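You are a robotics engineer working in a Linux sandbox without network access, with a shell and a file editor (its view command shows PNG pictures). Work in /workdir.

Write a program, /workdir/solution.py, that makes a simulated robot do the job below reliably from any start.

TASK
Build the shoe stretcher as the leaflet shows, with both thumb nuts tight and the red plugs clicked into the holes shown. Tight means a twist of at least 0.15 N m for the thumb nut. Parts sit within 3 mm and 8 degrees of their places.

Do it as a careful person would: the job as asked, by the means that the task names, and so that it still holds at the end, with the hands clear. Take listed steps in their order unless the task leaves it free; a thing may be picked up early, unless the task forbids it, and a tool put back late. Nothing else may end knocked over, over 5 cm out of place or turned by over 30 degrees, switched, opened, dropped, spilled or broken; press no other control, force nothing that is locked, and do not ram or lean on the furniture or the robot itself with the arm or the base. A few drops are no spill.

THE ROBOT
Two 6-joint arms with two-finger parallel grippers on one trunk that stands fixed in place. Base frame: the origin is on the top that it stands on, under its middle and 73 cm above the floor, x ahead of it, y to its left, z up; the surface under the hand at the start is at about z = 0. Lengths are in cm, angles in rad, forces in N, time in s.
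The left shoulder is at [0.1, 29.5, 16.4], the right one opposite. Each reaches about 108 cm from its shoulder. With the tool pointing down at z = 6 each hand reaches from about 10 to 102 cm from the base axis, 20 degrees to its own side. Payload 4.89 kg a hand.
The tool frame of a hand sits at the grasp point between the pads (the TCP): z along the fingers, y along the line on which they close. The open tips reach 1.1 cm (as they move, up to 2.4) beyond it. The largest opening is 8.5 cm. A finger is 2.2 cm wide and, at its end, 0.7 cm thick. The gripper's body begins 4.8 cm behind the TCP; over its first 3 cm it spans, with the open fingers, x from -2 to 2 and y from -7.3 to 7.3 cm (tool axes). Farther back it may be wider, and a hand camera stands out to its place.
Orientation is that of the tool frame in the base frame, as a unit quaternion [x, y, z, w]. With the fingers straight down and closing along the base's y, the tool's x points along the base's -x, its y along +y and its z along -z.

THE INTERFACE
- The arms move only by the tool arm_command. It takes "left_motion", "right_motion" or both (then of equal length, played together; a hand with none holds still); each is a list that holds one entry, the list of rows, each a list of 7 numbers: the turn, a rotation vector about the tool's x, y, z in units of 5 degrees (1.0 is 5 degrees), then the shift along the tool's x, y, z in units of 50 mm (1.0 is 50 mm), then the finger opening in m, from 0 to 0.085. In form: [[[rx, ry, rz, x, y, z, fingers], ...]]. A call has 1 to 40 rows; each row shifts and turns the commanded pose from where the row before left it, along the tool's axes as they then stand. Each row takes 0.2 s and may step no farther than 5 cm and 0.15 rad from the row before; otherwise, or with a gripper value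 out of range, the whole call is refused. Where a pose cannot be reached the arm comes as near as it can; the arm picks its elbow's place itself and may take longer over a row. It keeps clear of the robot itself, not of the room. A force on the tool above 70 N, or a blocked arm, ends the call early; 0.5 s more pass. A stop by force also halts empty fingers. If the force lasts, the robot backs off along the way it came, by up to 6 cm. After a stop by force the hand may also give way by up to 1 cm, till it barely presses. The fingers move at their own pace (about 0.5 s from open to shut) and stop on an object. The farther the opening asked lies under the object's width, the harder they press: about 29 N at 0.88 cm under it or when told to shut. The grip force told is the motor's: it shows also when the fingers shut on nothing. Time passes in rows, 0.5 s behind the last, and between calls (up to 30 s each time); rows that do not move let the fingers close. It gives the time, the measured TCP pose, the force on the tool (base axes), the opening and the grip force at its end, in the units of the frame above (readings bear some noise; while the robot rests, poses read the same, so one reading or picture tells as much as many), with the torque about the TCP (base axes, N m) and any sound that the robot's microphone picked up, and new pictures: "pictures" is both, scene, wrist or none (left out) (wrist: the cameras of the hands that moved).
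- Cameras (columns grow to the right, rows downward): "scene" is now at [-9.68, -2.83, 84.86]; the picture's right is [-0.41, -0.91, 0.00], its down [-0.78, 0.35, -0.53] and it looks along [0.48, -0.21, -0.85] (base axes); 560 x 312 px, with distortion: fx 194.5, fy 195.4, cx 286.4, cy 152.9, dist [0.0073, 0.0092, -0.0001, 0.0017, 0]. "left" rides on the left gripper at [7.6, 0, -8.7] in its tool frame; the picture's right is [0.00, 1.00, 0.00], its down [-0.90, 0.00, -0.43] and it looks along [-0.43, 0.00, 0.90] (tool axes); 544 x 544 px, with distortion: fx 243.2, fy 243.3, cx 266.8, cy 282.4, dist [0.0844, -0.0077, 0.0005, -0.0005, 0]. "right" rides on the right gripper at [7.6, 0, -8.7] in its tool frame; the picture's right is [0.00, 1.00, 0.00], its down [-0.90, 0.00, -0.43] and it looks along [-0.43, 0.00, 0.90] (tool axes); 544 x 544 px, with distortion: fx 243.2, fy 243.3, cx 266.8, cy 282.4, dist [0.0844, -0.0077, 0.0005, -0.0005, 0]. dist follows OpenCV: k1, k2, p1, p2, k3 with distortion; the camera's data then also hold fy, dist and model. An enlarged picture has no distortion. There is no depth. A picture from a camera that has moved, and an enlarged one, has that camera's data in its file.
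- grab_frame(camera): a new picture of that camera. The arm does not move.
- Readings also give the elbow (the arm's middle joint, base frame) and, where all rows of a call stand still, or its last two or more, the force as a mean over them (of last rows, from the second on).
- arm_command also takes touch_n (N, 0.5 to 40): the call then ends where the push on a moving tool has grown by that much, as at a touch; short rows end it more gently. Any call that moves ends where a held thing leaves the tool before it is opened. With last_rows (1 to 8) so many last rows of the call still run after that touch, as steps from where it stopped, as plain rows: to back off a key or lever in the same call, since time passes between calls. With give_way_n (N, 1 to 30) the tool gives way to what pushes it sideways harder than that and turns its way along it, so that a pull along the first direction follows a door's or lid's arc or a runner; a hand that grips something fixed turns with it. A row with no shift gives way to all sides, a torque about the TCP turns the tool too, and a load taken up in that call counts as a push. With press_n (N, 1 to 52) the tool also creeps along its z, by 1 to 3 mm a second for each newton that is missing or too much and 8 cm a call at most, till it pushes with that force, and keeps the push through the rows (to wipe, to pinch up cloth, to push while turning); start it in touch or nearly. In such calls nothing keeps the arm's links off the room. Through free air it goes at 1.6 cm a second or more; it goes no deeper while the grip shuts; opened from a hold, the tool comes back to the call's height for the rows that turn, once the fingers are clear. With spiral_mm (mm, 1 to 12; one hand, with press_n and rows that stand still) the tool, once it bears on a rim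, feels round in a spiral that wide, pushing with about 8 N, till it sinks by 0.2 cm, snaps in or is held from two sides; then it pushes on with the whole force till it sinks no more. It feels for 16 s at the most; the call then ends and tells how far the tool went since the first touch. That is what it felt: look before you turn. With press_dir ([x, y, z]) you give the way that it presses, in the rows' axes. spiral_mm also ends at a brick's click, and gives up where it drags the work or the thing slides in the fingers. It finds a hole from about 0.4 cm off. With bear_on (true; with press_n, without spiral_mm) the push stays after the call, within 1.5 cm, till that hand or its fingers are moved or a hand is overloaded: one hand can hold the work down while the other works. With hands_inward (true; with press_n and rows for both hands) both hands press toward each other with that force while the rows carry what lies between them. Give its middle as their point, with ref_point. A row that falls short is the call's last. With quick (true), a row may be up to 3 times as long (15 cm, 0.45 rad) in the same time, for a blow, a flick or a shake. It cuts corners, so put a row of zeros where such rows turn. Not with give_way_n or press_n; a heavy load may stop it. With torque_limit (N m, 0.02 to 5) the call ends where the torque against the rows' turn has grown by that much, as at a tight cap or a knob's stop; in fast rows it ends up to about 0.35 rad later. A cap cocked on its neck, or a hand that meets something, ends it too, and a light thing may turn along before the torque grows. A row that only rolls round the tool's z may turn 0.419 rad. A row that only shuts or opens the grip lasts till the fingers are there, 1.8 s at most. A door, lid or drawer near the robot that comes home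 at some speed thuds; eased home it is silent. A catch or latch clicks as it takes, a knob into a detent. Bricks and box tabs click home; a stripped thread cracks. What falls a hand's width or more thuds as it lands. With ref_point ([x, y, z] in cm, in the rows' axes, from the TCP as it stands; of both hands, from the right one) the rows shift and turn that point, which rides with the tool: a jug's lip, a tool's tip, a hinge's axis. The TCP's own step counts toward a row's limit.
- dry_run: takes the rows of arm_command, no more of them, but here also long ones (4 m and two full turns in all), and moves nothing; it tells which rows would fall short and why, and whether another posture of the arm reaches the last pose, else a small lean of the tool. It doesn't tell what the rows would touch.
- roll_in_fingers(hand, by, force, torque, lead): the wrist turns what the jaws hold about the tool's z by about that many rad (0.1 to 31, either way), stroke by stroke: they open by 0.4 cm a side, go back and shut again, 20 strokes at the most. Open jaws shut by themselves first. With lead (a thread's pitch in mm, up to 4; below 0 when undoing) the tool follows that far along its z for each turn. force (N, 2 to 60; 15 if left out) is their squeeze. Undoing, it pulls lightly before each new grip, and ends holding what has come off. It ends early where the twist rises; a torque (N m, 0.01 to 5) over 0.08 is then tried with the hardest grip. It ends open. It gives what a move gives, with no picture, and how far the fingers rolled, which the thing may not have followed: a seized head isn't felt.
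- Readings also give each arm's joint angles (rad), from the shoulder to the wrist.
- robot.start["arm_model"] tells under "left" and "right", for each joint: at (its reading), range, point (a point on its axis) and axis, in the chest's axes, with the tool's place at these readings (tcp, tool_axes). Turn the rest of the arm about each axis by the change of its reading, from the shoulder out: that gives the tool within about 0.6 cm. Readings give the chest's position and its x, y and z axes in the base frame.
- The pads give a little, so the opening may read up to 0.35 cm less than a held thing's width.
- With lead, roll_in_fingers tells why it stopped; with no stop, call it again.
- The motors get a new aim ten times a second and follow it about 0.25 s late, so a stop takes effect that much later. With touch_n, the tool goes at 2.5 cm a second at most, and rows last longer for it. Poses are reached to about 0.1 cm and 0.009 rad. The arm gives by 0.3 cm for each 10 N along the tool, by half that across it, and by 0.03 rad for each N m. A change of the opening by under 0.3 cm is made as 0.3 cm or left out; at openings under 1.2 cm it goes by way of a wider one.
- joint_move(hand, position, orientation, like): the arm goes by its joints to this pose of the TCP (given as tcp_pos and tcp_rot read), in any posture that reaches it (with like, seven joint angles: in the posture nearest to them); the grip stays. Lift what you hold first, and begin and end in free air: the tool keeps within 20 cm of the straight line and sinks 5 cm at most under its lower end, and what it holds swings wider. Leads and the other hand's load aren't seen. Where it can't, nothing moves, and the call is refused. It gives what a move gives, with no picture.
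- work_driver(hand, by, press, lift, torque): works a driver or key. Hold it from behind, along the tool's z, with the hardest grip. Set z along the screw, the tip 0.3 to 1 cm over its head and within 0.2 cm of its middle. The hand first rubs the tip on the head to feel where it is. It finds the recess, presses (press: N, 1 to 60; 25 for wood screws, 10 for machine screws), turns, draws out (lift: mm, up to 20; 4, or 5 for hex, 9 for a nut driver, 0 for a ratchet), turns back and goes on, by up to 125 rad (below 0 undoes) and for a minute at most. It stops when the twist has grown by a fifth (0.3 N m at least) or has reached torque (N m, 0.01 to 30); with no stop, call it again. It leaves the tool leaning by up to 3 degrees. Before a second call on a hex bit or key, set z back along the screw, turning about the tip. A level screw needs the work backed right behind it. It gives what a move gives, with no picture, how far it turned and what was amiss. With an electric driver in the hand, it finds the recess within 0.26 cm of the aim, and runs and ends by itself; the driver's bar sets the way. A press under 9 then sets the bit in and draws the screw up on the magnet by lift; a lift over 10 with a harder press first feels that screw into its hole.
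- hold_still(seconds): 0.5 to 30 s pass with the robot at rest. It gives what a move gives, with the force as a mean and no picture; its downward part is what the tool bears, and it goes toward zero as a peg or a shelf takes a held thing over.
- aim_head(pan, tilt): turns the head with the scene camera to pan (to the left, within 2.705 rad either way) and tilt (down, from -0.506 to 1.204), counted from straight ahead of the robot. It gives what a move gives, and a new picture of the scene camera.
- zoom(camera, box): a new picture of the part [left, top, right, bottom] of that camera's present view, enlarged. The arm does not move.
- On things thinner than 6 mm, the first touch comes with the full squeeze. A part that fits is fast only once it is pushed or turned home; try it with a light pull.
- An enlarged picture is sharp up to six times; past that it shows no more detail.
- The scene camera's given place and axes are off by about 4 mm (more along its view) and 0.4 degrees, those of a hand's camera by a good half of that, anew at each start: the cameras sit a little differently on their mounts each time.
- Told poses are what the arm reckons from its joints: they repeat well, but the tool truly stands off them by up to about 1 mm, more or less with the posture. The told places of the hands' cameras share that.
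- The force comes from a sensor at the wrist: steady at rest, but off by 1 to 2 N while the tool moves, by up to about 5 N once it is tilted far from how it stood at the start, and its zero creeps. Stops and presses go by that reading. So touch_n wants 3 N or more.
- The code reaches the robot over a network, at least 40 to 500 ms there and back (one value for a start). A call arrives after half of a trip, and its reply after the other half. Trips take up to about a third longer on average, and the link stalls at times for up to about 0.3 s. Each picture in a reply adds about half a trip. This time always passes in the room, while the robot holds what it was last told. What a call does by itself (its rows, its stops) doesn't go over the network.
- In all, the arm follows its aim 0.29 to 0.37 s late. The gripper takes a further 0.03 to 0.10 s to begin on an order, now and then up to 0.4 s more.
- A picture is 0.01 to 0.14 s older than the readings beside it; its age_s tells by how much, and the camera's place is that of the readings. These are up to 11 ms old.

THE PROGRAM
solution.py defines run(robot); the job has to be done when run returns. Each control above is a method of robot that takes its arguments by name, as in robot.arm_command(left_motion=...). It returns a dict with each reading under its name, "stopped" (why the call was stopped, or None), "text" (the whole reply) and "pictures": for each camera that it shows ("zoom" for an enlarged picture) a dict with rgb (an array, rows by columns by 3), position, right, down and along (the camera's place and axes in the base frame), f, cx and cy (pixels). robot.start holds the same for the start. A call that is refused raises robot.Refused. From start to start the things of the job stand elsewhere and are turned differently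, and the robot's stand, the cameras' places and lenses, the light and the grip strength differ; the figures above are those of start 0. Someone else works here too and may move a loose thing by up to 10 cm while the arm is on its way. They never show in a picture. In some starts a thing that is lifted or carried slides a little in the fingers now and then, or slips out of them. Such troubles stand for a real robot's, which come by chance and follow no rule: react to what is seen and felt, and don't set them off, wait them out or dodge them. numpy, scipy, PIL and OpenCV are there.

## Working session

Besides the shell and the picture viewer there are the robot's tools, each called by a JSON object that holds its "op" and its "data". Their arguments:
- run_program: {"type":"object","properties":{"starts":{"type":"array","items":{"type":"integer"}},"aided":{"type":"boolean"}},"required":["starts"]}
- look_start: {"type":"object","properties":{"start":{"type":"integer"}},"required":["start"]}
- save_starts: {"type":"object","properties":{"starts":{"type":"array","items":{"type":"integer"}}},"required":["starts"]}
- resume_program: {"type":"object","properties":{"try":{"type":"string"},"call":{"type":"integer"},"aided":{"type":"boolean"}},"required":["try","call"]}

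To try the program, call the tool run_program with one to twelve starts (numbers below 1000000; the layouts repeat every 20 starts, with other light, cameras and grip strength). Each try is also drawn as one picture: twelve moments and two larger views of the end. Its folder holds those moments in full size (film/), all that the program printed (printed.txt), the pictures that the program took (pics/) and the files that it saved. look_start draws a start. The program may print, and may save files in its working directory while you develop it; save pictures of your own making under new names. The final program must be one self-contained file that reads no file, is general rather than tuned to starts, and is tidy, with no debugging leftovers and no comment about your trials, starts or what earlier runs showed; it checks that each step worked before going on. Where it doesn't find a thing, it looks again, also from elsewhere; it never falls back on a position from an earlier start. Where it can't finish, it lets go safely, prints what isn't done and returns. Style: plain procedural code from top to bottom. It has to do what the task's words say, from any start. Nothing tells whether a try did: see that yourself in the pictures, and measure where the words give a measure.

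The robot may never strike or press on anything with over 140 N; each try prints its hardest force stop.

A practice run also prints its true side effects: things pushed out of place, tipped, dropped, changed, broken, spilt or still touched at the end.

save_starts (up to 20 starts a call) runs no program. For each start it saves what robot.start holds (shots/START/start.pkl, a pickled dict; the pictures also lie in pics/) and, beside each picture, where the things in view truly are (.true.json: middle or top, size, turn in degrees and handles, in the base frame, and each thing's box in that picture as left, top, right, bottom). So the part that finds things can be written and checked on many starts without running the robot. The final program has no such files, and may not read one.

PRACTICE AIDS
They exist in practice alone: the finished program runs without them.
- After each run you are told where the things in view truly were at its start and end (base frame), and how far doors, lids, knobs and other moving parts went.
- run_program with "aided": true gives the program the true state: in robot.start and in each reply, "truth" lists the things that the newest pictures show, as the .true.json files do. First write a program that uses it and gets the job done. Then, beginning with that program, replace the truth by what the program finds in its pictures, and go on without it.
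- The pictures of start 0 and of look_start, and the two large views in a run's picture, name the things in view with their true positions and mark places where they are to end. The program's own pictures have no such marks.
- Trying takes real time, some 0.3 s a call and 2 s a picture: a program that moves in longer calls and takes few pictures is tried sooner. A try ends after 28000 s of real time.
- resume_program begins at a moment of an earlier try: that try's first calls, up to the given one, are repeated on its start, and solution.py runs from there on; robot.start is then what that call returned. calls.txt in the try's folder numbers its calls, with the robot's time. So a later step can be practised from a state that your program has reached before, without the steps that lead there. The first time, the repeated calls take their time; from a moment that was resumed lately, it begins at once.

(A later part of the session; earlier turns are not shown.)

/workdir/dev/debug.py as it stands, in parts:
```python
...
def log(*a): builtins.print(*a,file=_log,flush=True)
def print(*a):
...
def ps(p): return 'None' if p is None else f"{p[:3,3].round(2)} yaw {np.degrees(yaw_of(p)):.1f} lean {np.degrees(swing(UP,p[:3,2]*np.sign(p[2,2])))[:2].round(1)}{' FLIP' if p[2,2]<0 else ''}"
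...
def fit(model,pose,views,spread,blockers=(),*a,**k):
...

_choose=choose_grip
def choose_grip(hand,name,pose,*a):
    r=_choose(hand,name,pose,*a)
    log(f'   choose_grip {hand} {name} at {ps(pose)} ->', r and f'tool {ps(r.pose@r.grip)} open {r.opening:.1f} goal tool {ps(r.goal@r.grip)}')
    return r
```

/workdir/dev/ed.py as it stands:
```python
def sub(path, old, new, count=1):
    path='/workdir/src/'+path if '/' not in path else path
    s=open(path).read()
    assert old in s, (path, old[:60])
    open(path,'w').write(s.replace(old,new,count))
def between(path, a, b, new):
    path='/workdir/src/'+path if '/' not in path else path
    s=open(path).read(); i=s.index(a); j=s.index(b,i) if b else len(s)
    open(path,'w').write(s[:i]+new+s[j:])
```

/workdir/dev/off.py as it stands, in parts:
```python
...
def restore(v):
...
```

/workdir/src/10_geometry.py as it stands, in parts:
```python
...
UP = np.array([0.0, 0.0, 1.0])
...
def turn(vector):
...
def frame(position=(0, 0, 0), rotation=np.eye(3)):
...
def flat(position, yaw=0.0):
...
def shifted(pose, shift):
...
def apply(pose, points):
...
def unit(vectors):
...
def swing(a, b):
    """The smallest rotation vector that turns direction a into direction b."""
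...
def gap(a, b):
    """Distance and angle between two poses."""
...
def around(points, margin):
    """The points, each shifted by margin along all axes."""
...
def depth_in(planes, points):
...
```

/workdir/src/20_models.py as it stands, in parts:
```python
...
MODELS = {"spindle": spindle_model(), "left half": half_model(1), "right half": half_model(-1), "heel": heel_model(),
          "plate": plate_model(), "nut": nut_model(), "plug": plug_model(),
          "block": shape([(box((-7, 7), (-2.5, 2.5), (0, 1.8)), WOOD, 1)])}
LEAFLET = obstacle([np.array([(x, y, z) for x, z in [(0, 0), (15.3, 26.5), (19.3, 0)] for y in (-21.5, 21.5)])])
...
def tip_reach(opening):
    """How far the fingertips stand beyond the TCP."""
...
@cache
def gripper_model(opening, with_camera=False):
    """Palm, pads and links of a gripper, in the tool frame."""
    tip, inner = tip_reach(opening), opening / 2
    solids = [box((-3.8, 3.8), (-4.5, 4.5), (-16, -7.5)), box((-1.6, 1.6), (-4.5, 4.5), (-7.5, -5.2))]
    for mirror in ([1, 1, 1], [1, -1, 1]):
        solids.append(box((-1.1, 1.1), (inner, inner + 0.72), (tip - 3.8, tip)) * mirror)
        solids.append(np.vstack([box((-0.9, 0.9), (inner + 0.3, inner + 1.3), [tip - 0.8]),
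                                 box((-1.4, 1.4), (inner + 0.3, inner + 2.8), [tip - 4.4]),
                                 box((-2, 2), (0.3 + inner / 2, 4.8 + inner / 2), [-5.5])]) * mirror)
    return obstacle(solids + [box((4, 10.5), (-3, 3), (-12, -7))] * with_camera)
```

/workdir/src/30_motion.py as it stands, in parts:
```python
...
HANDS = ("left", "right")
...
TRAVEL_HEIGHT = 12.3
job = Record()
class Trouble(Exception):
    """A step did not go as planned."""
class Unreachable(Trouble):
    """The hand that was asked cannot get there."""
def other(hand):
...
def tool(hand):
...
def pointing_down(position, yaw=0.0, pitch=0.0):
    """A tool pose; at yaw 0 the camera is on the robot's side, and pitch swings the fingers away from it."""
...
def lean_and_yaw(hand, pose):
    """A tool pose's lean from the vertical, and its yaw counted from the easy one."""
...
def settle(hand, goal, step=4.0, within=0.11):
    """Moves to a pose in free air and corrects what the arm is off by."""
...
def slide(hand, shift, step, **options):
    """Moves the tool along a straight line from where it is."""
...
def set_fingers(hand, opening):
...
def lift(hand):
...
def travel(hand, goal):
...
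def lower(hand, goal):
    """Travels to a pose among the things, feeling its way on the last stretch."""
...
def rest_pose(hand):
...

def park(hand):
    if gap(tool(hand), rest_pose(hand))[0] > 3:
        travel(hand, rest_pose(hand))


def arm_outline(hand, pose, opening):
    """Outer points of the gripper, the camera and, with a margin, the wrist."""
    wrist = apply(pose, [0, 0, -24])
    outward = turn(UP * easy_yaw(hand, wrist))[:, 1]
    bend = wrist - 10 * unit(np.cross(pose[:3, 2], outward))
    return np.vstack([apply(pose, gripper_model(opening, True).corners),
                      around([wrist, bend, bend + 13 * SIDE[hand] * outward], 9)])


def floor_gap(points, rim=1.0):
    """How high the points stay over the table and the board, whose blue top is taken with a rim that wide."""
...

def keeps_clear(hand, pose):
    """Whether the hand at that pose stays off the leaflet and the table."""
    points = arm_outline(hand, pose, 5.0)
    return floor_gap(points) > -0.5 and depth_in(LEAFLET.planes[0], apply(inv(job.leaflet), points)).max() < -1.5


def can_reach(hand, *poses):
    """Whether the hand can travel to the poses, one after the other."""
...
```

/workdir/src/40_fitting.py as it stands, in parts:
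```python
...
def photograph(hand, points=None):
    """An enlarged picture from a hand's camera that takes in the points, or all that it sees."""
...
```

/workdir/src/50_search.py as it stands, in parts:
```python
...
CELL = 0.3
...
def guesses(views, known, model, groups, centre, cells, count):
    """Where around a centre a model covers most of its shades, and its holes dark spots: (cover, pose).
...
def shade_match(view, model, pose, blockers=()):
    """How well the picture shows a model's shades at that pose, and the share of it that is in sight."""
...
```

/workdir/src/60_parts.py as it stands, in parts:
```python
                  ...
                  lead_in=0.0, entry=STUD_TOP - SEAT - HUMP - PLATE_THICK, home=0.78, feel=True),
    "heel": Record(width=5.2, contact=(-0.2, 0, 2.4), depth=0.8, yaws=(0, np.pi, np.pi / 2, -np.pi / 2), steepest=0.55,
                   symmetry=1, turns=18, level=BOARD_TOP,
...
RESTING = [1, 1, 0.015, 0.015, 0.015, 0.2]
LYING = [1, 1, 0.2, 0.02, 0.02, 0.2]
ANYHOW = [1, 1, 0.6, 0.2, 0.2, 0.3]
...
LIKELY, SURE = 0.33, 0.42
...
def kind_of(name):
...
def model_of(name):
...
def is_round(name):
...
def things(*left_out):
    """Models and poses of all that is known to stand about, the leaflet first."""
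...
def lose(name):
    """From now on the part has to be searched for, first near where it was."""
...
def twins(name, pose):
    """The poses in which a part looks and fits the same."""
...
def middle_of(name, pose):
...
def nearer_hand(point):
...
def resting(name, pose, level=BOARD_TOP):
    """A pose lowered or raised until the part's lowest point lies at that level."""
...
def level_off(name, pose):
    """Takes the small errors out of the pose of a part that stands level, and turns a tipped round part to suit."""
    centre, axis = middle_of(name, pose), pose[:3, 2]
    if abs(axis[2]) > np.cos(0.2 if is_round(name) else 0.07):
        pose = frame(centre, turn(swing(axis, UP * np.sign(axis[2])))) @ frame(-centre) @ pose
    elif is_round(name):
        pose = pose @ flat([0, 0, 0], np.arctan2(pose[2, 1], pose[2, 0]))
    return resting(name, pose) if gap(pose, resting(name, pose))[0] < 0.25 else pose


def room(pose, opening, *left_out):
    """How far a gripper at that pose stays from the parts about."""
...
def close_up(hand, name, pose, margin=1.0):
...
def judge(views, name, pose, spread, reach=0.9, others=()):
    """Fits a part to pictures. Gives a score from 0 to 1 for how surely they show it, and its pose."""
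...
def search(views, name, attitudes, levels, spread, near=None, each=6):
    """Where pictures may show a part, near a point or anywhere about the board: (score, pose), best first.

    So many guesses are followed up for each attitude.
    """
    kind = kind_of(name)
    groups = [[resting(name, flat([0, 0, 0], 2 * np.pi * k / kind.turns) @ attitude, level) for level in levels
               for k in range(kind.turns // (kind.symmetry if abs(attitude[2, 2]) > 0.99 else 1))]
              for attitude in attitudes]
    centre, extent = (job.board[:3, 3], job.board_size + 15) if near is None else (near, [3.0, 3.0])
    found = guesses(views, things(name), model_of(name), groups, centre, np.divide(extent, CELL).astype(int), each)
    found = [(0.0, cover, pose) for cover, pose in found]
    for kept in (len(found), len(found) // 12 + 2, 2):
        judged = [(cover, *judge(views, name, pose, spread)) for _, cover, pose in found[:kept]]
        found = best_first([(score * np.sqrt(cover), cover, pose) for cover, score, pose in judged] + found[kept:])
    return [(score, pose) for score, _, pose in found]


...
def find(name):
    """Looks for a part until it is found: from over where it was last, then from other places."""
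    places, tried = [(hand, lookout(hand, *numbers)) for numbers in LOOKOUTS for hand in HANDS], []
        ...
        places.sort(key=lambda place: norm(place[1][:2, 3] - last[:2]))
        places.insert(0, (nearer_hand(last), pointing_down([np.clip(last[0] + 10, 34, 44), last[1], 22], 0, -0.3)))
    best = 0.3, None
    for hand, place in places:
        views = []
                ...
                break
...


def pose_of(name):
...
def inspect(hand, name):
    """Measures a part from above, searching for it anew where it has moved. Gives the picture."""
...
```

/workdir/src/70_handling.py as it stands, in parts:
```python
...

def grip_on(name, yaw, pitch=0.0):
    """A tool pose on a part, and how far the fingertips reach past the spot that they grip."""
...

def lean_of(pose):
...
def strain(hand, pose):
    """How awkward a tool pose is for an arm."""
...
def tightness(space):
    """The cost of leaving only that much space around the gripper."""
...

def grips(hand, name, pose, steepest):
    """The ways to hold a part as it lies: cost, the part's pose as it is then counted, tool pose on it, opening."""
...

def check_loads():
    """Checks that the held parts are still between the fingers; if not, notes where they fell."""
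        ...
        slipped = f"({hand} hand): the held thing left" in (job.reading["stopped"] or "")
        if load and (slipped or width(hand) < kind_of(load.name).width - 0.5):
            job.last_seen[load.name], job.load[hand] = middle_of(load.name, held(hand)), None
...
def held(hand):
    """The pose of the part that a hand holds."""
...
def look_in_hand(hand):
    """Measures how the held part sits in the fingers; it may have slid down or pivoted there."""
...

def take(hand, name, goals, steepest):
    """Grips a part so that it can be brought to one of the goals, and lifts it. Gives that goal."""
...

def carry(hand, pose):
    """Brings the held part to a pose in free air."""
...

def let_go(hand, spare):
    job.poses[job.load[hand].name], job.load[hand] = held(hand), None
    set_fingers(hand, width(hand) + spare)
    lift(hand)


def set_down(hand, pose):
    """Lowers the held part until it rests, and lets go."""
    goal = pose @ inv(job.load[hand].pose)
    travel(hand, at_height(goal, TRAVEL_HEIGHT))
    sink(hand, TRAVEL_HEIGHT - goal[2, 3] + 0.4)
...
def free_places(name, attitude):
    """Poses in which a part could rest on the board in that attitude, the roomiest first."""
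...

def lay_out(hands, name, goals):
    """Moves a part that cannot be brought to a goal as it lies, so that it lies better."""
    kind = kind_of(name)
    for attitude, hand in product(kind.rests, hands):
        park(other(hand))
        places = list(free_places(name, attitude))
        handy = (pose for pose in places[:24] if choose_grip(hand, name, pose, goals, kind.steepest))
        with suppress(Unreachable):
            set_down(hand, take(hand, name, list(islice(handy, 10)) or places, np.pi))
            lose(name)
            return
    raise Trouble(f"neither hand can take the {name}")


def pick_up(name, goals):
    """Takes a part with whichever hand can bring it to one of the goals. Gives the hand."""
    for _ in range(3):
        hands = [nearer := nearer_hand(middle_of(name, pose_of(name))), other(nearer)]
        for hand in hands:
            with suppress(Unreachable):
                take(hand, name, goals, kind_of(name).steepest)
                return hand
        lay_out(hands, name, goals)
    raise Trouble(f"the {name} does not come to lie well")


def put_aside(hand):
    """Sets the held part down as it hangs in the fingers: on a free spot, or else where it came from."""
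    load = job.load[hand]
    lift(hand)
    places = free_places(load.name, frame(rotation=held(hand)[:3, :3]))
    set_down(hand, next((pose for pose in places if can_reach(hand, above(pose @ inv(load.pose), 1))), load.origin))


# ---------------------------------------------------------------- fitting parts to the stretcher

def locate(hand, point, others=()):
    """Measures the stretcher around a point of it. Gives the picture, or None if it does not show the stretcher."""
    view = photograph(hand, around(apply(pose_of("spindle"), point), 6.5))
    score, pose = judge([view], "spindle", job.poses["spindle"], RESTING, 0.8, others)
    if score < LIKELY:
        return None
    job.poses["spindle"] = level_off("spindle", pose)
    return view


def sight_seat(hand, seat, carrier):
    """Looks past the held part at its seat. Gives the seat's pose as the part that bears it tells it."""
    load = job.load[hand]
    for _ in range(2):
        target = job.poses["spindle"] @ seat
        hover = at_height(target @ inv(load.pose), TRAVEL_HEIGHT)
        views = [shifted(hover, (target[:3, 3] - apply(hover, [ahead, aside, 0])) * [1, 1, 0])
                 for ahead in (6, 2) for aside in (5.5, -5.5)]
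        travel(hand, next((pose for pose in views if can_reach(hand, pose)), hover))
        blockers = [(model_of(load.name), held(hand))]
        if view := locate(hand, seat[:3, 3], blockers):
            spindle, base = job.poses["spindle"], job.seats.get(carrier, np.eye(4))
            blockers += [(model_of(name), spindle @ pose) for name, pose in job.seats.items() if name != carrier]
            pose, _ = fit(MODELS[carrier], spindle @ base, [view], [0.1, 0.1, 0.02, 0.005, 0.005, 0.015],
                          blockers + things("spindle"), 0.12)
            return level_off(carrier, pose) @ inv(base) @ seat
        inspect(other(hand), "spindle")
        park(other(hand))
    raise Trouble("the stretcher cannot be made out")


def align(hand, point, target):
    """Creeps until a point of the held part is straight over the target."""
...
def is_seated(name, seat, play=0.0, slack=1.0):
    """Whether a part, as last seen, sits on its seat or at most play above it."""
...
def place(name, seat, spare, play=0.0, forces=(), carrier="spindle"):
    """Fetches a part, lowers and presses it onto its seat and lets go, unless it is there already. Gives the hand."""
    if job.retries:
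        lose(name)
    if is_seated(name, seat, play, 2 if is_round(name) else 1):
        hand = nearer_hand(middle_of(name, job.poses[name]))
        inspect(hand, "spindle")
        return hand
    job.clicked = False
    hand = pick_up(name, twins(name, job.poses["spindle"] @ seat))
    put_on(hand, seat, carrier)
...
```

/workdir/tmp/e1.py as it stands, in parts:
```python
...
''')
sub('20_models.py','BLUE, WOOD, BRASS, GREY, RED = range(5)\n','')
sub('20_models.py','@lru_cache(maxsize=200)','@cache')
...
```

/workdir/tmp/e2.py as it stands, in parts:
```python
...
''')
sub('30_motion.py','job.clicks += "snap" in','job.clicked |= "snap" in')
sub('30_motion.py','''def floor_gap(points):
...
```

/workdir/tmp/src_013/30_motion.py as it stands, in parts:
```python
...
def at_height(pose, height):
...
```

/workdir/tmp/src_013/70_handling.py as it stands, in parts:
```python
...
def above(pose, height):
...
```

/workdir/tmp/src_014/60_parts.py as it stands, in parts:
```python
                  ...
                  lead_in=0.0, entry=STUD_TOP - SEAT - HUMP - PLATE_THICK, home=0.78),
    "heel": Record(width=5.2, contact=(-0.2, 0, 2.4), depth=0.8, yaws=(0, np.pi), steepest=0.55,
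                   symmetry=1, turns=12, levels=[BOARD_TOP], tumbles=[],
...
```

```bash
cd /workdir && sed -n 183,204p runs/015_start229/log.txt | cut -c1-260; grep -l "passed its limit" runs/*/log.txt; grep -h -B3 "passed its limit" runs/01[0-4]*/log.txt | cut -c1-220 | head -60
```

```text
  jdg039 v[43] left half q 0.81 [33.   -3.5   1.37] yaw -84.3 lean [-0.2  0.2] | moved [ 0.04 -0.06 -0.01] [-0.2 -0.2  0.5] | true-fit [ 0.07 -0.18  0.01] yaw -84.0 tilt 0
== fit_half right half -1 [279s]
== take right right half [279s]
== inspect right right half [279s]
   #136 t231 L 20  [38.23 51.86 28.27] y-0.2 F[-0.71, 0.51, -0.01] T[0.0, -0.09, -0.01] w6.0 g0.0 
   #138 t235 R 16  [ 23.26 -11.21  15.32] y38.2 F[0.0, 0.38, -0.22] T[0.04, -0.02, -0.01] w8.52 g0.1 
  jdg040 v[44] right half q 0.63 [ 23.14 -15.93   1.01] yaw -176.5 lean [-0.2 -0. ] | moved [-0.06  0.03  0.01] [ 0.2  0.  -0.2] | true-fit [-0.03  0.03 -0.01] yaw -177.0 tilt 0
   choose_grip right right half at [ 23.14 -15.93   1.  ] yaw -176.5 lean [-0.  0.] -> tool [ 18.23 -15.88   4.52] yaw -176.5 lean [-0.  0.] FLIP open 5.7 goal tool [28.93 -8.74  4.9 ] yaw -85.3 lean [0. 0.] FLIP
   #142 t238 R 9  [ 18.31 -15.89  12.28] y3.9 F[0.28, 0.08, -0.51] T[-0.03, 0.09, -0.02] w5.72 g0.1 
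   #143 t241 R 11 {'touch_n': 8} [ 18.24 -15.91   8.03] y3.4 F[0.17, 0.08, -0.32] T[-0.01, 0.03, 0.0] w5.72 g0.0 
  jdg041 v[44, 45] right half q 0.66 [ 23.15 -15.96   1.07] yaw -176.6 lean [-0.9 -0. ] | moved [-0.01  0.03  0.07] [ 0.9 -0.  -0.1] | true-fit [-0.04  0.01 -0.07] yaw -177.0 tilt 0
  jdg042 v[45] right half q 0.72 [ 23.15 -15.9    1.07] yaw -176.5 lean [-0.5 -0.1] | moved [-0.   -0.06 -0.  ] [-0.4  0.1  0.1] | true-fit [-0.03 -0.02 -0.07] yaw -177.0 tilt 0
   #145 t243 R 3  [ 18.25 -15.91   8.04] y3.4 F[0.29, 0.09, -0.26] T[0.01, 0.07, 0.01] w5.72 g0.1 
   #146 t246 R 10 {'touch_n': 6} [ 18.22 -15.91   4.58] y3.4 F[0.22, -0.17, -0.5] T[0.07, 0.0, 0.01] w5.72 g0.1 
   #147 t247 R 1  [ 18.22 -15.92   4.62] y3.4 F[-0.85, -0.73, 3.27] T[0.02, -0.01, 0.02] w3.88 g34.4 stopped in row 1 (right hand): the force on the tool passed its limit at 70 N (the readings are from after the stop)
      > stops so far: 1, the hardest at 70 N
   #148 t249 R 6  [ 18.17 -15.94   6.06] y3.4 F[0.12, 0.03, -1.56] T[0.02, 0.04, -0.01] w3.88 g35.1 
      > stops so far: 1, the hardest at 70 N
   #149 t251 R 7  [ 18.24 -15.94  12.35] y3.4 F[-0.07, -0.21, -1.2] T[0.02, 0.03, -0.01] w3.88 g34.7 
      > stops so far: 1, the hardest at 70 N
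  fit043 v[46] right half q 0.72 [ 23.14 -15.9    8.84] yaw -176.0 lean [-0.2  0.1] | moved [ 0.02 -0.1   0.07] [ 0.2 -0.1  0.6] | true-fit [-0.04 -0.07 -0.15] yaw -176.0 tilt 0
   <- take [28.88 -3.83  1.38] yaw -85.3 lean [0. 0.]
runs/009_start11/log.txt
runs/009_start8/log.txt
runs/015_start229/log.txt
```

```bash
cd /workdir && cp -r src tmp/src_015b && cat > tmp/e3.py <<'EOF'
exec(open('/workdir/dev/ed.py').read())
# --- motion
between('30_motion.py','def park(hand):','def arm_outline','''def park(hand):
    """Takes a hand out of the way; by its joints where the arm is too cramped for the straight way."""
    goal = rest_pose(hand)
    if gap(tool(hand), goal)[0] < 3:
        return
    with suppress(Trouble):
        return travel(hand, goal)
    job.reading = job.robot.joint_move(hand=hand, position=goal[:3, 3].tolist(),
                                       orientation=Rotation.from_matrix(goal[:3, :3]).as_quat().tolist(),
                                       like=list(job.robot.start[hand + "_joint angles"]))


''')
# --- parts
sub('60_parts.py','''    "heel": Record(width=5.2, contact=(-0.2, 0, 2.4), depth=0.8, yaws=(0, np.pi, np.pi / 2, -np.pi / 2), steepest=0.55,''',
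 '''    "heel": Record(width=5.2, contact=(-0.2, 0, 2.4), depth=0.8, yaws=(0, np.pi), steepest=0.55,''')
sub('60_parts.py','np.arctan2(pose[2, 1], pose[2, 0]))','np.arctan2(-pose[2, 1], -pose[2, 0]))')
sub('60_parts.py','''    centre, extent = (job.board[:3, 3], job.board_size + 15) if near is None else (near, [3.0, 3.0])
    found = guesses(views, things(name), model_of(name), groups, centre, np.divide(extent, CELL).astype(int), each)
    found = [(0.0, cover, pose) for cover, pose in found]
''','''    centre, extent = (job.board[:3, 3] + [3, 0, 0], job.board_size + [12, 15]) if near is None else (near, [3.0, 3.0])
    found = guesses(views, things(name), model_of(name), groups, centre, np.divide(extent, CELL).astype(int), each)
    found = [(0.0, cover, pose) for cover, pose in found]
''')
sub('60_parts.py','''        places.insert(0, (nearer_hand(last), pointing_down([np.clip(last[0] + 10, 34, 44), last[1], 22], 0, -0.3)))
    best = 0.3, None
''','''        over = np.clip(last + [10, 0, 0], [34, -36, 22], [44, 36, 22])
        places.insert(0, (nearer_hand(last), pointing_down(over, 0, -0.3)))
    best = LIKELY, None
''')
# --- handling
between('70_handling.py','def grips(hand','def check_loads','''def usual_holds(name, pose):
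    """The ways to hold a part by its usual sides: its pose as then counted, the tool's pose on it and so on."""
    kind = kind_of(name)
    for twin, yaw, pitch in product(twins(name, pose), kind.yaws, np.arange(-9, 10) * 0.26):
        grip, depth = grip_on(name, yaw, pitch)
        yield Record(pose=twin, grip=grip, contact=kind.contact, width=kind.width, depth=depth, pitch=pitch,
                     cost=0.6 * kind.yaws.index(yaw) + 4 * abs((twin @ grip)[2, 1]))


def fitting_holds(name, pose):
    """Those of the usual holds in which a part can be fitted."""
    return (hold for hold in usual_holds(name, pose) if abs(hold.pitch) <= kind_of(name).steepest)


def odd_holds(name, pose):
    """The ways to hold a part from above by any two sides that face away from each other."""
    model = model_of(name)
    surface, normals = np.vstack([model.skin, model.point, model.point]), np.vstack([model.skin_normal, model.n1, model.n2])
    for yaw, pitch, ahead in product(np.arange(24) * np.pi / 12, (0, 0.4, -0.4, 0.8, -0.8), (0, 0.7, -0.7)):
        middle = inv(pose) @ pointing_down(middle_of(name, pose), yaw, pitch) @ frame([ahead, 0, 0])
        x, y, z = apply(inv(middle), surface).T
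        between, facing_out = np.abs(x) < 1, normals @ middle[:3, 1]
        low, high = y[between].min(), y[between].max()
        sides = [z[between & (abs(y - end) < 0.15) & (sign * facing_out > 0.94)] for end, sign in [(low, -1), (high, 1)]]
        if high - low > 6.5 or not all(map(len, sides)):
            continue
        top, bottom = max(map(min, sides)), min(map(max, sides))
        if bottom > top - 0.2:
            grip = middle @ frame([0, (low + high) / 2, min(top + 0.4, (top + bottom) / 2)])
            yield Record(pose=pose, grip=grip @ frame(UP * (0.7 - tip_reach(high - low))), contact=grip[:3, 3],
                         width=high - low, depth=0.7, cost=abs(ahead) + 1 - facing_out[between].max())


def with_room(name, hold):
    """Raises a hold and narrows its opening until the gripper has room; tells whether that can be done."""
    lowest = hold.pose @ hold.grip
    floor = min(0.05, *(floor_gap(apply(lowest, gripper_model(hold.width + spare).corners)) for spare in (0, 1.8)))
    for rise in np.array([0.05, 0.2, 0.35, 0.47]) - floor:
        if rise > 1 or hold.depth + rise * lowest[2, 2] < 0.06:
            break
        spaces = [(room(above(lowest, rise), hold.width + spare, name), spare) for spare in (1.8, 1.1, 0.5)]
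        if costs := [(1.8 - spare + tightness(space), spare) for space, spare in spaces if space > 0.02]:
            cost, spare = min(costs)
            hold.grip, hold.opening = inv(hold.pose) @ above(lowest, rise), hold.width + spare
            hold.cost += cost + 2 * (rise + floor)
            return True
    return False


def choose_hold(hand, name, pose, goals, holds):
    """The best of the holds on a part that also brings it to one of the goals, or None."""
    def suits(tool_pose):
        return lean_of(tool_pose) < 1.15 and keeps_clear(hand, tool_pose)

    plans = []
    for hold in holds(name, pose):
        if lean_of(hold.pose @ hold.grip) < 1.15 and with_room(name, hold):
            taking, ends = hold.pose @ hold.grip, [goal for goal in goals if suits(goal @ hold.grip)]
            if ends := sorted(ends, key=lambda goal: strain(hand, goal @ hold.grip))[:3]:
                hold.cost += strain(hand, taking) + 2 * lean_of(taking) ** 2 + 4 * lean_of(ends[0] @ hold.grip)
                hold.cost += sum(np.less(gap(taking, earlier), (1.5, 0.2)).all() for earlier in job.tried)
                plans.append((hold, ends))
    for hold, ends in sorted(plans, key=lambda plan: plan[0].cost)[:40]:
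        if can_reach(hand, hold.pose @ hold.grip):
            for hold.goal in ends:
                if can_reach(hand, hold.pose @ hold.grip, above(hold.goal @ hold.grip, 0.8)):
                    return hold
    return None


''')
sub('70_handling.py','width(hand) < kind_of(load.name).width - 0.5','width(hand) < load.width - 0.5')
between('70_handling.py','def take(hand','def carry(','''def take(hand, name, goals, holds):
    """Grips a part so that it can be brought to one of the goals, and lifts it. Gives that goal."""
    model, first = model_of(name), inspect(hand, name)
    hold = choose_hold(hand, name, job.poses[name], goals, holds)
    if not hold:
        raise Unreachable(f"the {hand} hand has no hold on the {name}")
    job.tried.append(taking := hold.pose @ hold.grip)
    job.opening[hand], fingers = hold.opening, gripper_model(hold.width).corners
    over = min(apply(hold.pose, model.corners)[:, 2].max() - apply(taking, fingers)[:, 2].min() + 0.7, 3.5)
    lower(hand, above(taking, over))
    second, pose = close_up(hand, name, hold.pose, 1.5), hold.pose
    if shade_match(second, model, pose, things(name))[1] > 0.25:
        score, pose = judge([first, second], name, pose, ANYHOW)
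        if min(score, judge([second], name, pose, LYING, 0.15)[0]) < LIKELY:
            raise Trouble(f"the {name} has moved")
    pose = min(twins(name, level_off(name, pose)), key=lambda twin: gap(twin, hold.pose)[1])
    taking = above(pose @ hold.grip, max(0, 0.03 - floor_gap(apply(pose @ hold.grip, fingers))))
    settle(hand, above(taking, over))
    if slide(hand, UP * (taking[2, 3] - tool(hand)[2, 3]), 0.5, touch_n=6) and gap(tool(hand), taking)[0] > 0.3:
        raise Trouble(f"the fingers met something at the {name}")
    in_hand = inv(tool(hand)) @ pose
    in_hand[1, 3] -= apply(in_hand, hold.contact)[1]
    job.load[hand] = Record(name=name, pose=in_hand, width=hold.width, origin=job.poses.pop(name))
    set_fingers(hand, hold.width - 1.2)
    slide(hand, UP * 1.5, 0.4)
    lift(hand)
    look_in_hand(hand)
    return hold.goal


''')
between('70_handling.py','def let_go(','def set_down(','''def let_go(hand, spare):
    """Opens the fingers and lifts the hand; a finger that lies under the part is drawn out first."""
    job.poses[job.load[hand].name], job.load[hand] = held(hand), None
    set_fingers(hand, width(hand) + spare)
    if abs(tool(hand)[2, 1]) > 0.3:
        slide(hand, -3 * tool(hand)[:3, 2], 0.5)
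    lift(hand)


''')
between('70_handling.py','def lay_out(','def put_aside(','''def lay_out(hands, name, goals):
    """Moves a part that cannot be brought to a goal as it lies to a free spot, into the best rest that can be had.

    In an odd hold it may be let go half a radian short of that rest, to tip into it.
    """
    pose = job.poses[name]
    for hand in hands:
        park(hand)
    for rest in kind_of(name).rests:
        tilt = swing(pose[:3, :3] @ rest[2, :3], UP)
        for (holds, short), hand in product([(usual_holds, 0), (odd_holds, 0), (odd_holds, 0.5)], hands):
            attitude = frame(rotation=turn(unit(tilt) * max(0, norm(tilt) - short)) @ pose[:3, :3])
            places = list(free_places(name, attitude))
            if choose_hold(hand, name, pose, places, holds):
                handy = (place for place in places[:24] if choose_hold(hand, name, place, goals, fitting_holds))
                set_down(hand, take(hand, name, list(islice(handy, 10)) or places, holds))
                lose(name)
                return
    raise Trouble(f"neither hand can take the {name}")


def pick_up(name, goals):
    """Takes a part with whichever hand can bring it to one of the goals. Gives the hand."""
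    for _ in range(4):
        hands = [nearer := nearer_hand(middle_of(name, pose_of(name))), other(nearer)]
        for hand in hands:
            with suppress(Unreachable):
                take(hand, name, goals, fitting_holds)
                return hand
        lay_out(hands, name, goals)
    raise Trouble(f"the {name} does not come to lie well")


''')
sub('70_handling.py','can_reach(hand, above(pose @ inv(load.pose), 1))','can_reach(hand, pose @ inv(load.pose))')
between('70_handling.py','def locate(','def align(','''def locate(hand, point, others=()):
    """Measures the stretcher around a point of it. Gives the picture, or None if it does not show the stretcher."""
    view = photograph(hand, around(apply(pose_of("spindle"), point), 6.5))
    pose, quality = fit(job.stretcher, job.poses["spindle"], [view], RESTING, [*things("spindle"), *others], 0.8)
    if quality < 0.4:
        return None
    job.poses["spindle"] = level_off("spindle", pose)
    return view


def sight_seat(hand, seat, carrier):
    """Looks past the held part at its seat. Gives the seat's pose as the part that bears it tells it."""
    load, target = job.load[hand], job.poses["spindle"] @ seat
    hover = at_height(target @ inv(load.pose), TRAVEL_HEIGHT)
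    poses = [shifted(hover, (target[:3, 3] - apply(hover, [ahead, aside, 0])) * [1, 1, 0])
             for ahead in (6, 2) for aside in (5.5, -5.5)]
    for pose in islice((pose for pose in [*poses, hover] if can_reach(hand, pose)), 2):
        travel(hand, pose)
        blockers = [(model_of(load.name), held(hand))]
        if view := locate(hand, seat[:3, 3], blockers):
            spindle, base = job.poses["spindle"], job.seats.get(carrier, np.eye(4))
            blockers += [(model_of(name), spindle @ place) for name, place in job.seats.items() if name != carrier]
            seen, _ = fit(MODELS[carrier], spindle @ base, [view], [0.1, 0.1, 0.02, 0.005, 0.005, 0.015],
                          blockers + things("spindle"), 0.12)
            return level_off(carrier, seen) @ inv(base) @ seat
    raise Trouble("the stretcher is not where it was")


''')
sub('70_handling.py','''    if job.retries:
        lose(name)
    if is_seated(name, seat, play, 2 if is_round(name) else 1):
        hand = nearer_hand(middle_of(name, job.poses[name]))
        inspect(hand, "spindle")
        return hand
''','''    if job.retries:
        lose(name)
        hand = nearer_hand(apply(pose_of("spindle"), seat[:3, 3]))
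        inspect(hand, "spindle")
        if is_seated(name, seat, play, 2 if is_round(name) else 1):
            park(other(hand))
            return hand
''')
EOF
python tmp/e3.py && grep -n "joint angles\|joint_angles" -r runs/015_start226/printed.txt dev/*.py | head -3; python - <<'EOF'
import pickle,glob
f=glob.glob('/workdir/shots/*/start.pkl')[0]
d=pickle.load(open(f,'rb')); print(list(d.keys())); print(d.get('left_joint angles'), d['arm_model']['left'].keys())
EOF
```

```text
dev/base.py:29:    print('go',h,np.round(p,2),'->',p1,np.round(np.degrees(Rot.from_matrix(R1.T@R).as_rotvec()),2),S.r['stopped'],S.r['t'],S.r[h+'_joint angles'])
dev/explore2.py:6:    def rep(tag): log(tag,(tool(h)[:3,3]-G[:3,3]).round(2),np.degrees(turn_vector(tool(h)[:3,:3]@G[:3,:3].T)).round(2),job.reading['left_joint angles'])
['stopped', 'text', 't', 'left_tcp_pos', 'left_tcp_rot', 'left_force', 'left_wrist_torque', 'left_grip_width', 'left_grasp_force', 'left_joint angles', 'left_elbow', 'right_tcp_pos', 'right_tcp_rot', 'right_force', 'right_wrist_torque', 'right_grip_width', 'right_grasp_force', 'right_joint angles', 'right_elbow', 'chest position', 'chest axes', 'head pan, tilt', 'pictures', 'arm_model']
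[0.269, 0.119, 0.0, 1.637, 1.758, 1.571, 0.269] dict_keys(['at', 'range', 'point', 'axis', 'slides', 'tcp', 'tool_axes'])
```

```bash
cd /workdir && cat > tmp/e3.py <<'EOF'
exec(open('/workdir/dev/ed.py').read())
sub('70_handling.py','''    floor = min(0.05, *(floor_gap(apply(lowest, gripper_model(hold.width + spare).corners)) for spare in (0, 1.8)))
''','''    outline = np.vstack([gripper_model(hold.width + spare, True).corners for spare in (0, 1.8)])
    floor = min(0.05, floor_gap(apply(lowest, outline)))
''')
sub('70_handling.py','''        hand = nearer_hand(apply(pose_of("spindle"), seat[:3, 3]))
        inspect(hand, "spindle")
        if is_seated(name, seat, play, 2 if is_round(name) else 1):
            park(other(hand))
            return hand
''','''        hand = nearer_hand(middle_of(name, pose_of(name)))
        inspect(hand, "spindle")
        if is_seated(name, seat, play, 2 if is_round(name) else 1):
            return hand
''')
sub('70_handling.py','''        hand = nearer_hand(middle_of(name, pose_of(name)))
        inspect(hand, "spindle")
''','''        pose_of(name)
        inspect(hand := nearer_hand(apply(pose_of("spindle"), seat[:3, 3])), "spindle")
''')
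sub('30_motion.py','''@cache
''','') if False else None
sub('20_models.py','''@cache
def gripper_model(opening, with_camera=False):
    """Palm, pads and links of a gripper, in the tool frame."""
''','''@cache
def gripper_model(opening, with_camera=False):
    """Palm, pads and links of a gripper, in the tool frame."""
''')
sub('70_handling.py','''        low, high = y[between].min(), y[between].max()
''','''        low, high = y[between].min().round(1), y[between].max().round(1)
''')
sub('/workdir/dev/debug.py','''_choose=choose_grip
def choose_grip(hand,name,pose,*a):
    r=_choose(hand,name,pose,*a)
    log(f'   choose_grip {hand} {name} at {ps(pose)} ->', r and f'tool {ps(r.pose@r.grip)} open {r.opening:.1f} goal tool {ps(r.goal@r.grip)}')
''','''_choose=choose_hold
def choose_hold(hand,name,pose,goals,holds):
    t=time.time(); r=_choose(hand,name,pose,goals,holds)
    log(f'   choose_hold {holds.__name__} {hand} {name} at {ps(pose)} {len(goals)} goals ({time.time()-t:.0f}s) ->', r and f'tool {ps(r.pose@r.grip)} w {r.width:.1f} open {r.opening:.1f} goal tool {ps(r.goal@r.grip)}')
''')
EOF
python tmp/e3.py
cat > tmp/g1.py <<'EOF'
# holds for parts in each of their rests, alone on the board, geometry only
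exec(open('/workdir/dev/off.py').read())
v=load('/workdir/runs/015_start221/v100.pkl'); restore(v)
def can_reach(hand,*poses): return all(keeps_clear(hand,p) and abs(lean_and_yaw(hand,p)[1])<2.9 for p in poses)
job.stretcher=MODELS['spindle']
for name in ['spindle','left half','heel','nut 1','plug 1','plate']:
    kind=kind_of(name)
    for k,start in enumerate(kind.rests):
      for yaw in (0.3,2.0):
        job.poses={'block':flat([45,25,1])}
        pose=level_off(name,resting(name,flat([32,0,0],yaw)@start@frame(-model_of(name).middle))); t0=time.time(); res=None
        for j,rest in enumerate(kind.rests):
            tilt = swing(pose[:3, :3] @ rest[2, :3], UP)
            for (holds, short), hand in product([(usual_holds, 0), (odd_holds, 0), (odd_holds, 0.5)], HANDS):
                attitude = frame(rotation=turn(unit(tilt) * max(0, norm(tilt) - short)) @ pose[:3, :3])
                places = list(free_places(name, attitude))
                h=choose_hold(hand,name,pose,places,holds)
                if h: res=f'-> rest {j} {holds.__name__} {short} {hand} w {h.width:.1f} lean {lean_of(h.pose@h.grip):.2f} goal lean {lean_of(h.goal@h.grip):.2f} cost {h.cost:.1f}'; break
            if res: break
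        print(name,'rest',k,res,'odd',len(list(odd_holds(name,pose))),f'{time.time()-t0:.0f}s',flush=True)
EOF
OMP_NUM_THREADS=1 timeout 570 python tmp/g1.py
```

```text
spindle rest 0 -> rest 0 usual_holds 0 left w 0.7 lean 0.00 goal lean 0.00 cost 0.2 odd 52 1s
spindle rest 0 -> rest 0 usual_holds 0 left w 0.7 lean 0.00 goal lean 0.00 cost 0.7 odd 46 1s
spindle rest 1 -> rest 0 odd_holds 0.5 left w 2.0 lean 0.00 goal lean 0.95 cost 4.7 odd 46 4s
spindle rest 1 -> rest 0 odd_holds 0.5 left w 6.1 lean 0.80 goal lean 1.04 cost 6.9 odd 38 3s
spindle rest 2 -> rest 0 odd_holds 0.5 left w 2.0 lean 0.00 goal lean 0.95 cost 4.7 odd 50 4s
spindle rest 2 -> rest 0 odd_holds 0.5 left w 6.1 lean 0.80 goal lean 1.09 cost 7.1 odd 40 3s
left half rest 0 -> rest 0 usual_holds 0 left w 3.9 lean 0.00 goal lean 0.00 cost 0.2 odd 48 0s
left half rest 0 -> rest 0 usual_holds 0 left w 3.9 lean 0.00 goal lean 0.00 cost 0.7 odd 30 0s
left half rest 1 -> rest 1 odd_holds 0 left w 3.3 lean 0.00 goal lean 0.00 cost 0.2 odd 20 2s
left half rest 1 -> rest 1 odd_holds 0 left w 2.8 lean 0.00 goal lean 0.00 cost 0.1 odd 20 2s
left half rest 2 -> rest 0 odd_holds 0.5 left w 2.7 lean 0.40 goal lean 1.10 cost 5.8 odd 26 1s
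left half rest 2 -> rest 0 odd_holds 0.5 left w 4.3 lean 0.80 goal lean 1.12 cost 7.2 odd 16 1s
left half rest 3 -> rest 1 odd_holds 0.5 left w 4.7 lean 0.00 goal lean 1.07 cost 4.5 odd 46 2s
left half rest 3 -> rest 1 odd_holds 0.5 left w 4.2 lean 0.00 goal lean 1.07 cost 4.4 odd 36 2s
heel rest 0 -> rest 0 usual_holds 0 left w 5.2 lean 0.00 goal lean 0.00 cost 0.2 odd 330 1s
heel rest 0 -> rest 0 usual_holds 0 left w 5.2 lean 0.00 goal lean 0.00 cost 0.7 odd 230 1s
heel rest 1 -> rest 0 usual_holds 0 left w 5.2 lean 0.79 goal lean 0.78 cost 5.2 odd 234 0s
heel rest 1 -> rest 0 usual_holds 0 left w 5.2 lean 0.79 goal lean 0.78 cost 5.7 odd 216 0s
heel rest 2 -> rest 0 odd_holds 0 left w 5.2 lean 0.80 goal lean 0.77 cost 5.1 odd 154 1s
heel rest 2 -> rest 0 odd_holds 0 left w 5.3 lean 0.80 goal lean 0.78 cost 5.3 odd 130 1s
heel rest 3 -> rest 0 odd_holds 0 left w 5.3 lean 0.80 goal lean 0.77 cost 5.1 odd 138 1s
heel rest 3 -> rest 0 odd_holds 0 left w 5.4 lean 0.80 goal lean 0.79 cost 5.3 odd 160 1s
heel rest 4 -> rest 0 usual_holds 0 left w 5.2 lean 0.80 goal lean 0.80 cost 5.7 odd 330 0s
heel rest 4 -> rest 0 usual_holds 0 left w 5.2 lean 0.80 goal lean 0.80 cost 5.2 odd 230 0s
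nut 1 rest 0 -> rest 0 usual_holds 0 left w 2.3 lean 0.00 goal lean 0.00 cost 0.1 odd 360 1s
nut 1 rest 0 -> rest 0 usual_holds 0 left w 2.3 lean 0.00 goal lean 0.00 cost 0.1 odd 360 2s
nut 1 rest 1 -> rest 0 usual_holds 0 left w 2.3 lean 0.73 goal lean 0.00 cost 1.8 odd 120 1s
nut 1 rest 1 -> rest 0 usual_holds 0 left w 2.3 lean 0.73 goal lean 0.00 cost 1.7 odd 120 1s
nut 1 rest 2 -> rest 0 usual_holds 0 left w 2.3 lean 0.79 goal lean 0.78 cost 5.2 odd 176 0s
nut 1 rest 2 -> rest 0 usual_holds 0 left w 2.3 lean 0.79 goal lean 0.78 cost 5.1 odd 116 0s
nut 1 rest 3 -> rest 0 usual_holds 0 left w 2.3 lean 0.80 goal lean 0.80 cost 5.2 odd 360 0s
nut 1 rest 3 -> rest 0 usual_holds 0 left w 2.3 lean 0.80 goal lean 0.80 cost 5.2 odd 360 0s
plug 1 rest 0 -> rest 0 usual_holds 0 left w 1.7 lean 0.06 goal lean 0.06 cost 0.5 odd 90 0s
plug 1 rest 0 -> rest 0 usual_holds 0 left w 1.7 lean 0.06 goal lean 0.06 cost 1.1 odd 90 0s
plug 1 rest 1 -> rest 0 usual_holds 0 left w 1.7 lean 0.53 goal lean 0.06 cost 1.3 odd 180 0s
plug 1 rest 1 -> rest 0 usual_holds 0 left w 1.7 lean 0.53 goal lean 0.06 cost 1.9 odd 120 0s
plug 1 rest 2 -> rest 0 usual_holds 0 left w 1.7 lean 0.75 goal lean 0.32 cost 3.2 odd 90 0s
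plug 1 rest 2 -> rest 0 usual_holds 0 left w 1.7 lean 0.75 goal lean 0.32 cost 3.8 odd 90 0s
plug 1 rest 3 -> rest 0 odd_holds 0.5 left w 1.6 lean 0.80 goal lean 0.86 cost 5.9 odd 360 4s
plug 1 rest 3 -> rest 1 usual_holds 0 left w 1.7 lean 0.80 goal lean 0.77 cost 5.1 odd 360 6s
plate rest 0 -> rest 0 usual_holds 0 left w 2.8 lean 0.00 goal lean 0.00 cost 0.1 odd 104 0s
plate rest 0 -> rest 0 usual_holds 0 left w 2.8 lean 0.00 goal lean 0.00 cost 0.2 odd 78 0s
```

```bash
cd /workdir && cat > tmp/e3.py <<'EOF'
exec(open('/workdir/dev/ed.py').read())
between('30_motion.py','def keeps_clear(','def can_reach(','''def keeps_clear(hand, pose, opening=2.0):
    """Whether the hand at that pose stays off the leaflet and the table."""
    points = arm_outline(hand, pose, opening)
    return floor_gap(points) > -0.5 and depth_in(LEAFLET.planes[0], apply(inv(job.leaflet), points)).max() < -1.5


''')
between('70_handling.py','def odd_holds(','def with_room(','''def odd_holds(name, pose):
    """The ways to hold a part from above by any two sides that face away from each other."""
    model, middle = model_of(name), middle_of(name, pose)
    points, normals = np.vstack([model.skin, model.point, model.point]), np.vstack([model.skin_normal, model.n1, model.n2])
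    for yaw, pitch, ahead in product(np.arange(24) * np.pi / 12, (0, 0.4, -0.4, 0.8, -0.8), (0, 0.7, -0.7)):
        axes = inv(pose) @ pointing_down(middle, yaw, pitch) @ frame([ahead, 0, 0])
        x, y, z = apply(inv(axes), points).T
        between, outward = np.abs(x) < 1, normals @ axes[:3, 1]
        low, high = y[between].min().round(1), y[between].max().round(1)
        sides = [z[between & (abs(y - end) < 0.2) & (sign * outward > 0.94)] for end, sign in [(low, -1), (high, 1)]]
        if high - low < 6.5 and all(map(len, sides)):
            top, bottom = max(map(min, sides)), min(map(max, sides))
            spot = axes @ frame([0, (low + high) / 2, min(top + 0.3, (top + bottom) / 2)])
            off_centre = norm(((pose @ spot)[:3, 3] - middle)[:2])
            if bottom > top - 0.2 and off_centre < 2:
                yield Record(pose=pose, grip=spot @ frame(UP * (0.7 - tip_reach(high - low))), contact=spot[:3, 3],
                             width=high - low, depth=0.7, cost=off_centre + 20 * (1 - outward[between].max()))


''')
sub('70_handling.py','''    def suits(tool_pose):
        return lean_of(tool_pose) < 1.15 and keeps_clear(hand, tool_pose)

    plans = []
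    for hold in holds(name, pose):
        if lean_of(hold.pose @ hold.grip) < 1.15 and with_room(name, hold):
            taking, ends = hold.pose @ hold.grip, [goal for goal in goals if suits(goal @ hold.grip)]
''','''    plans = []
    for hold in holds(name, pose):
        if lean_of(hold.pose @ hold.grip) < STEEPEST and with_room(name, hold):
            taking = hold.pose @ hold.grip
            ends = [goal for goal in goals
                    if lean_of(goal @ hold.grip) < STEEPEST and keeps_clear(hand, goal @ hold.grip, hold.width + 0.6)]
''')
sub('70_handling.py','''def grip_on(''','''STEEPEST = 1.15


def grip_on(''')
sub('70_handling.py','''    In an odd hold it may be let go half a radian short of that rest, to tip into it.
''','''    In an odd hold it may be let go short of that rest, to tip into it.
''')
sub('70_handling.py','''        tilt = swing(pose[:3, :3] @ rest[2, :3], UP)
        for (holds, short), hand in product([(usual_holds, 0), (odd_holds, 0), (odd_holds, 0.5)], hands):
''','''        tilt = swing(pose[:3, :3] @ rest[2, :3] + 1e-4, UP)
        for (holds, short), hand in product([(usual_holds, 0), (odd_holds, 0), (odd_holds, 0.58)], hands):
''')
EOF
python tmp/e3.py; sed -i 's/rest\[2, :3\], UP/rest[2, :3]+1e-4, UP/; s/odd_holds, 0.5)/odd_holds, 0.58)/' tmp/g1.py; OMP_NUM_THREADS=1 timeout 570 python tmp/g1.py | grep -v "rest 0 -> rest 0"
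```

```text
spindle rest 1 -> rest 0 odd_holds 0.58 left w 2.4 lean 0.00 goal lean 0.87 cost 6.5 odd 3 3s
spindle rest 1 None odd 0 10s
spindle rest 2 None odd 0 10s
spindle rest 2 None odd 0 10s
left half rest 1 -> rest 0 odd_holds 0.58 left w 2.6 lean 0.00 goal lean 0.99 cost 5.0 odd 20 1s
left half rest 1 -> rest 0 odd_holds 0.58 left w 2.8 lean 0.00 goal lean 0.99 cost 5.0 odd 22 1s
left half rest 2 -> rest 0 odd_holds 0.58 left w 2.6 lean 0.00 goal lean 0.99 cost 5.0 odd 22 1s
left half rest 2 -> rest 0 odd_holds 0.58 left w 2.8 lean 0.00 goal lean 0.99 cost 5.0 odd 24 1s
left half rest 3 -> rest 1 odd_holds 0.58 left w 4.0 lean 0.00 goal lean 0.99 cost 4.2 odd 48 3s
left half rest 3 -> rest 1 odd_holds 0.58 left w 4.2 lean 0.00 goal lean 0.99 cost 4.1 odd 38 2s
heel rest 1 -> rest 0 usual_holds 0 left w 5.2 lean 0.79 goal lean 0.78 cost 5.2 odd 244 0s
heel rest 1 -> rest 0 usual_holds 0 left w 5.2 lean 0.79 goal lean 0.78 cost 5.7 odd 228 0s
heel rest 2 -> rest 0 odd_holds 0 left w 5.2 lean 0.80 goal lean 0.77 cost 5.2 odd 170 1s
heel rest 2 -> rest 0 odd_holds 0 left w 5.3 lean 0.80 goal lean 0.78 cost 5.5 odd 148 1s
heel rest 3 -> rest 0 odd_holds 0 left w 5.3 lean 0.80 goal lean 0.77 cost 5.3 odd 152 1s
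heel rest 3 -> rest 0 odd_holds 0 left w 5.2 lean 0.80 goal lean 0.78 cost 5.4 odd 160 1s
heel rest 4 -> rest 1 usual_holds 0 left w 5.2 lean 0.80 goal lean 0.77 cost 5.5 odd 336 5s
heel rest 4 -> rest 1 usual_holds 0 left w 5.2 lean 0.80 goal lean 0.77 cost 5.1 odd 230 4s
nut 1 rest 1 -> rest 0 usual_holds 0 left w 2.3 lean 0.73 goal lean 0.00 cost 1.8 odd 120 1s
nut 1 rest 1 -> rest 0 usual_holds 0 left w 2.3 lean 0.73 goal lean 0.00 cost 1.7 odd 120 1s
nut 1 rest 2 -> rest 0 usual_holds 0 left w 2.3 lean 0.79 goal lean 0.78 cost 5.2 odd 176 0s
nut 1 rest 2 -> rest 0 usual_holds 0 left w 2.3 lean 0.79 goal lean 0.78 cost 5.1 odd 120 0s
nut 1 rest 3 -> rest 1 odd_holds 0.58 left w 2.4 lean 0.80 goal lean 1.03 cost 6.7 odd 360 8s
nut 1 rest 3 -> rest 1 odd_holds 0.58 left w 2.4 lean 0.80 goal lean 1.04 cost 6.2 odd 360 8s
plug 1 rest 1 -> rest 0 usual_holds 0 left w 1.7 lean 0.53 goal lean 0.06 cost 1.3 odd 180 0s
plug 1 rest 1 -> rest 0 usual_holds 0 left w 1.7 lean 0.53 goal lean 0.06 cost 1.9 odd 120 0s
plug 1 rest 2 -> rest 0 usual_holds 0 left w 1.7 lean 0.75 goal lean 0.32 cost 3.2 odd 90 0s
plug 1 rest 2 -> rest 0 usual_holds 0 left w 1.7 lean 0.75 goal lean 0.32 cost 3.8 odd 90 0s
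plug 1 rest 3 -> rest 0 odd_holds 0.58 left w 1.6 lean 0.80 goal lean 0.78 cost 5.7 odd 360 4s
plug 1 rest 3 -> rest 0 odd_holds 0.58 left w 1.6 lean 0.80 goal lean 0.79 cost 5.6 odd 360 4s
```

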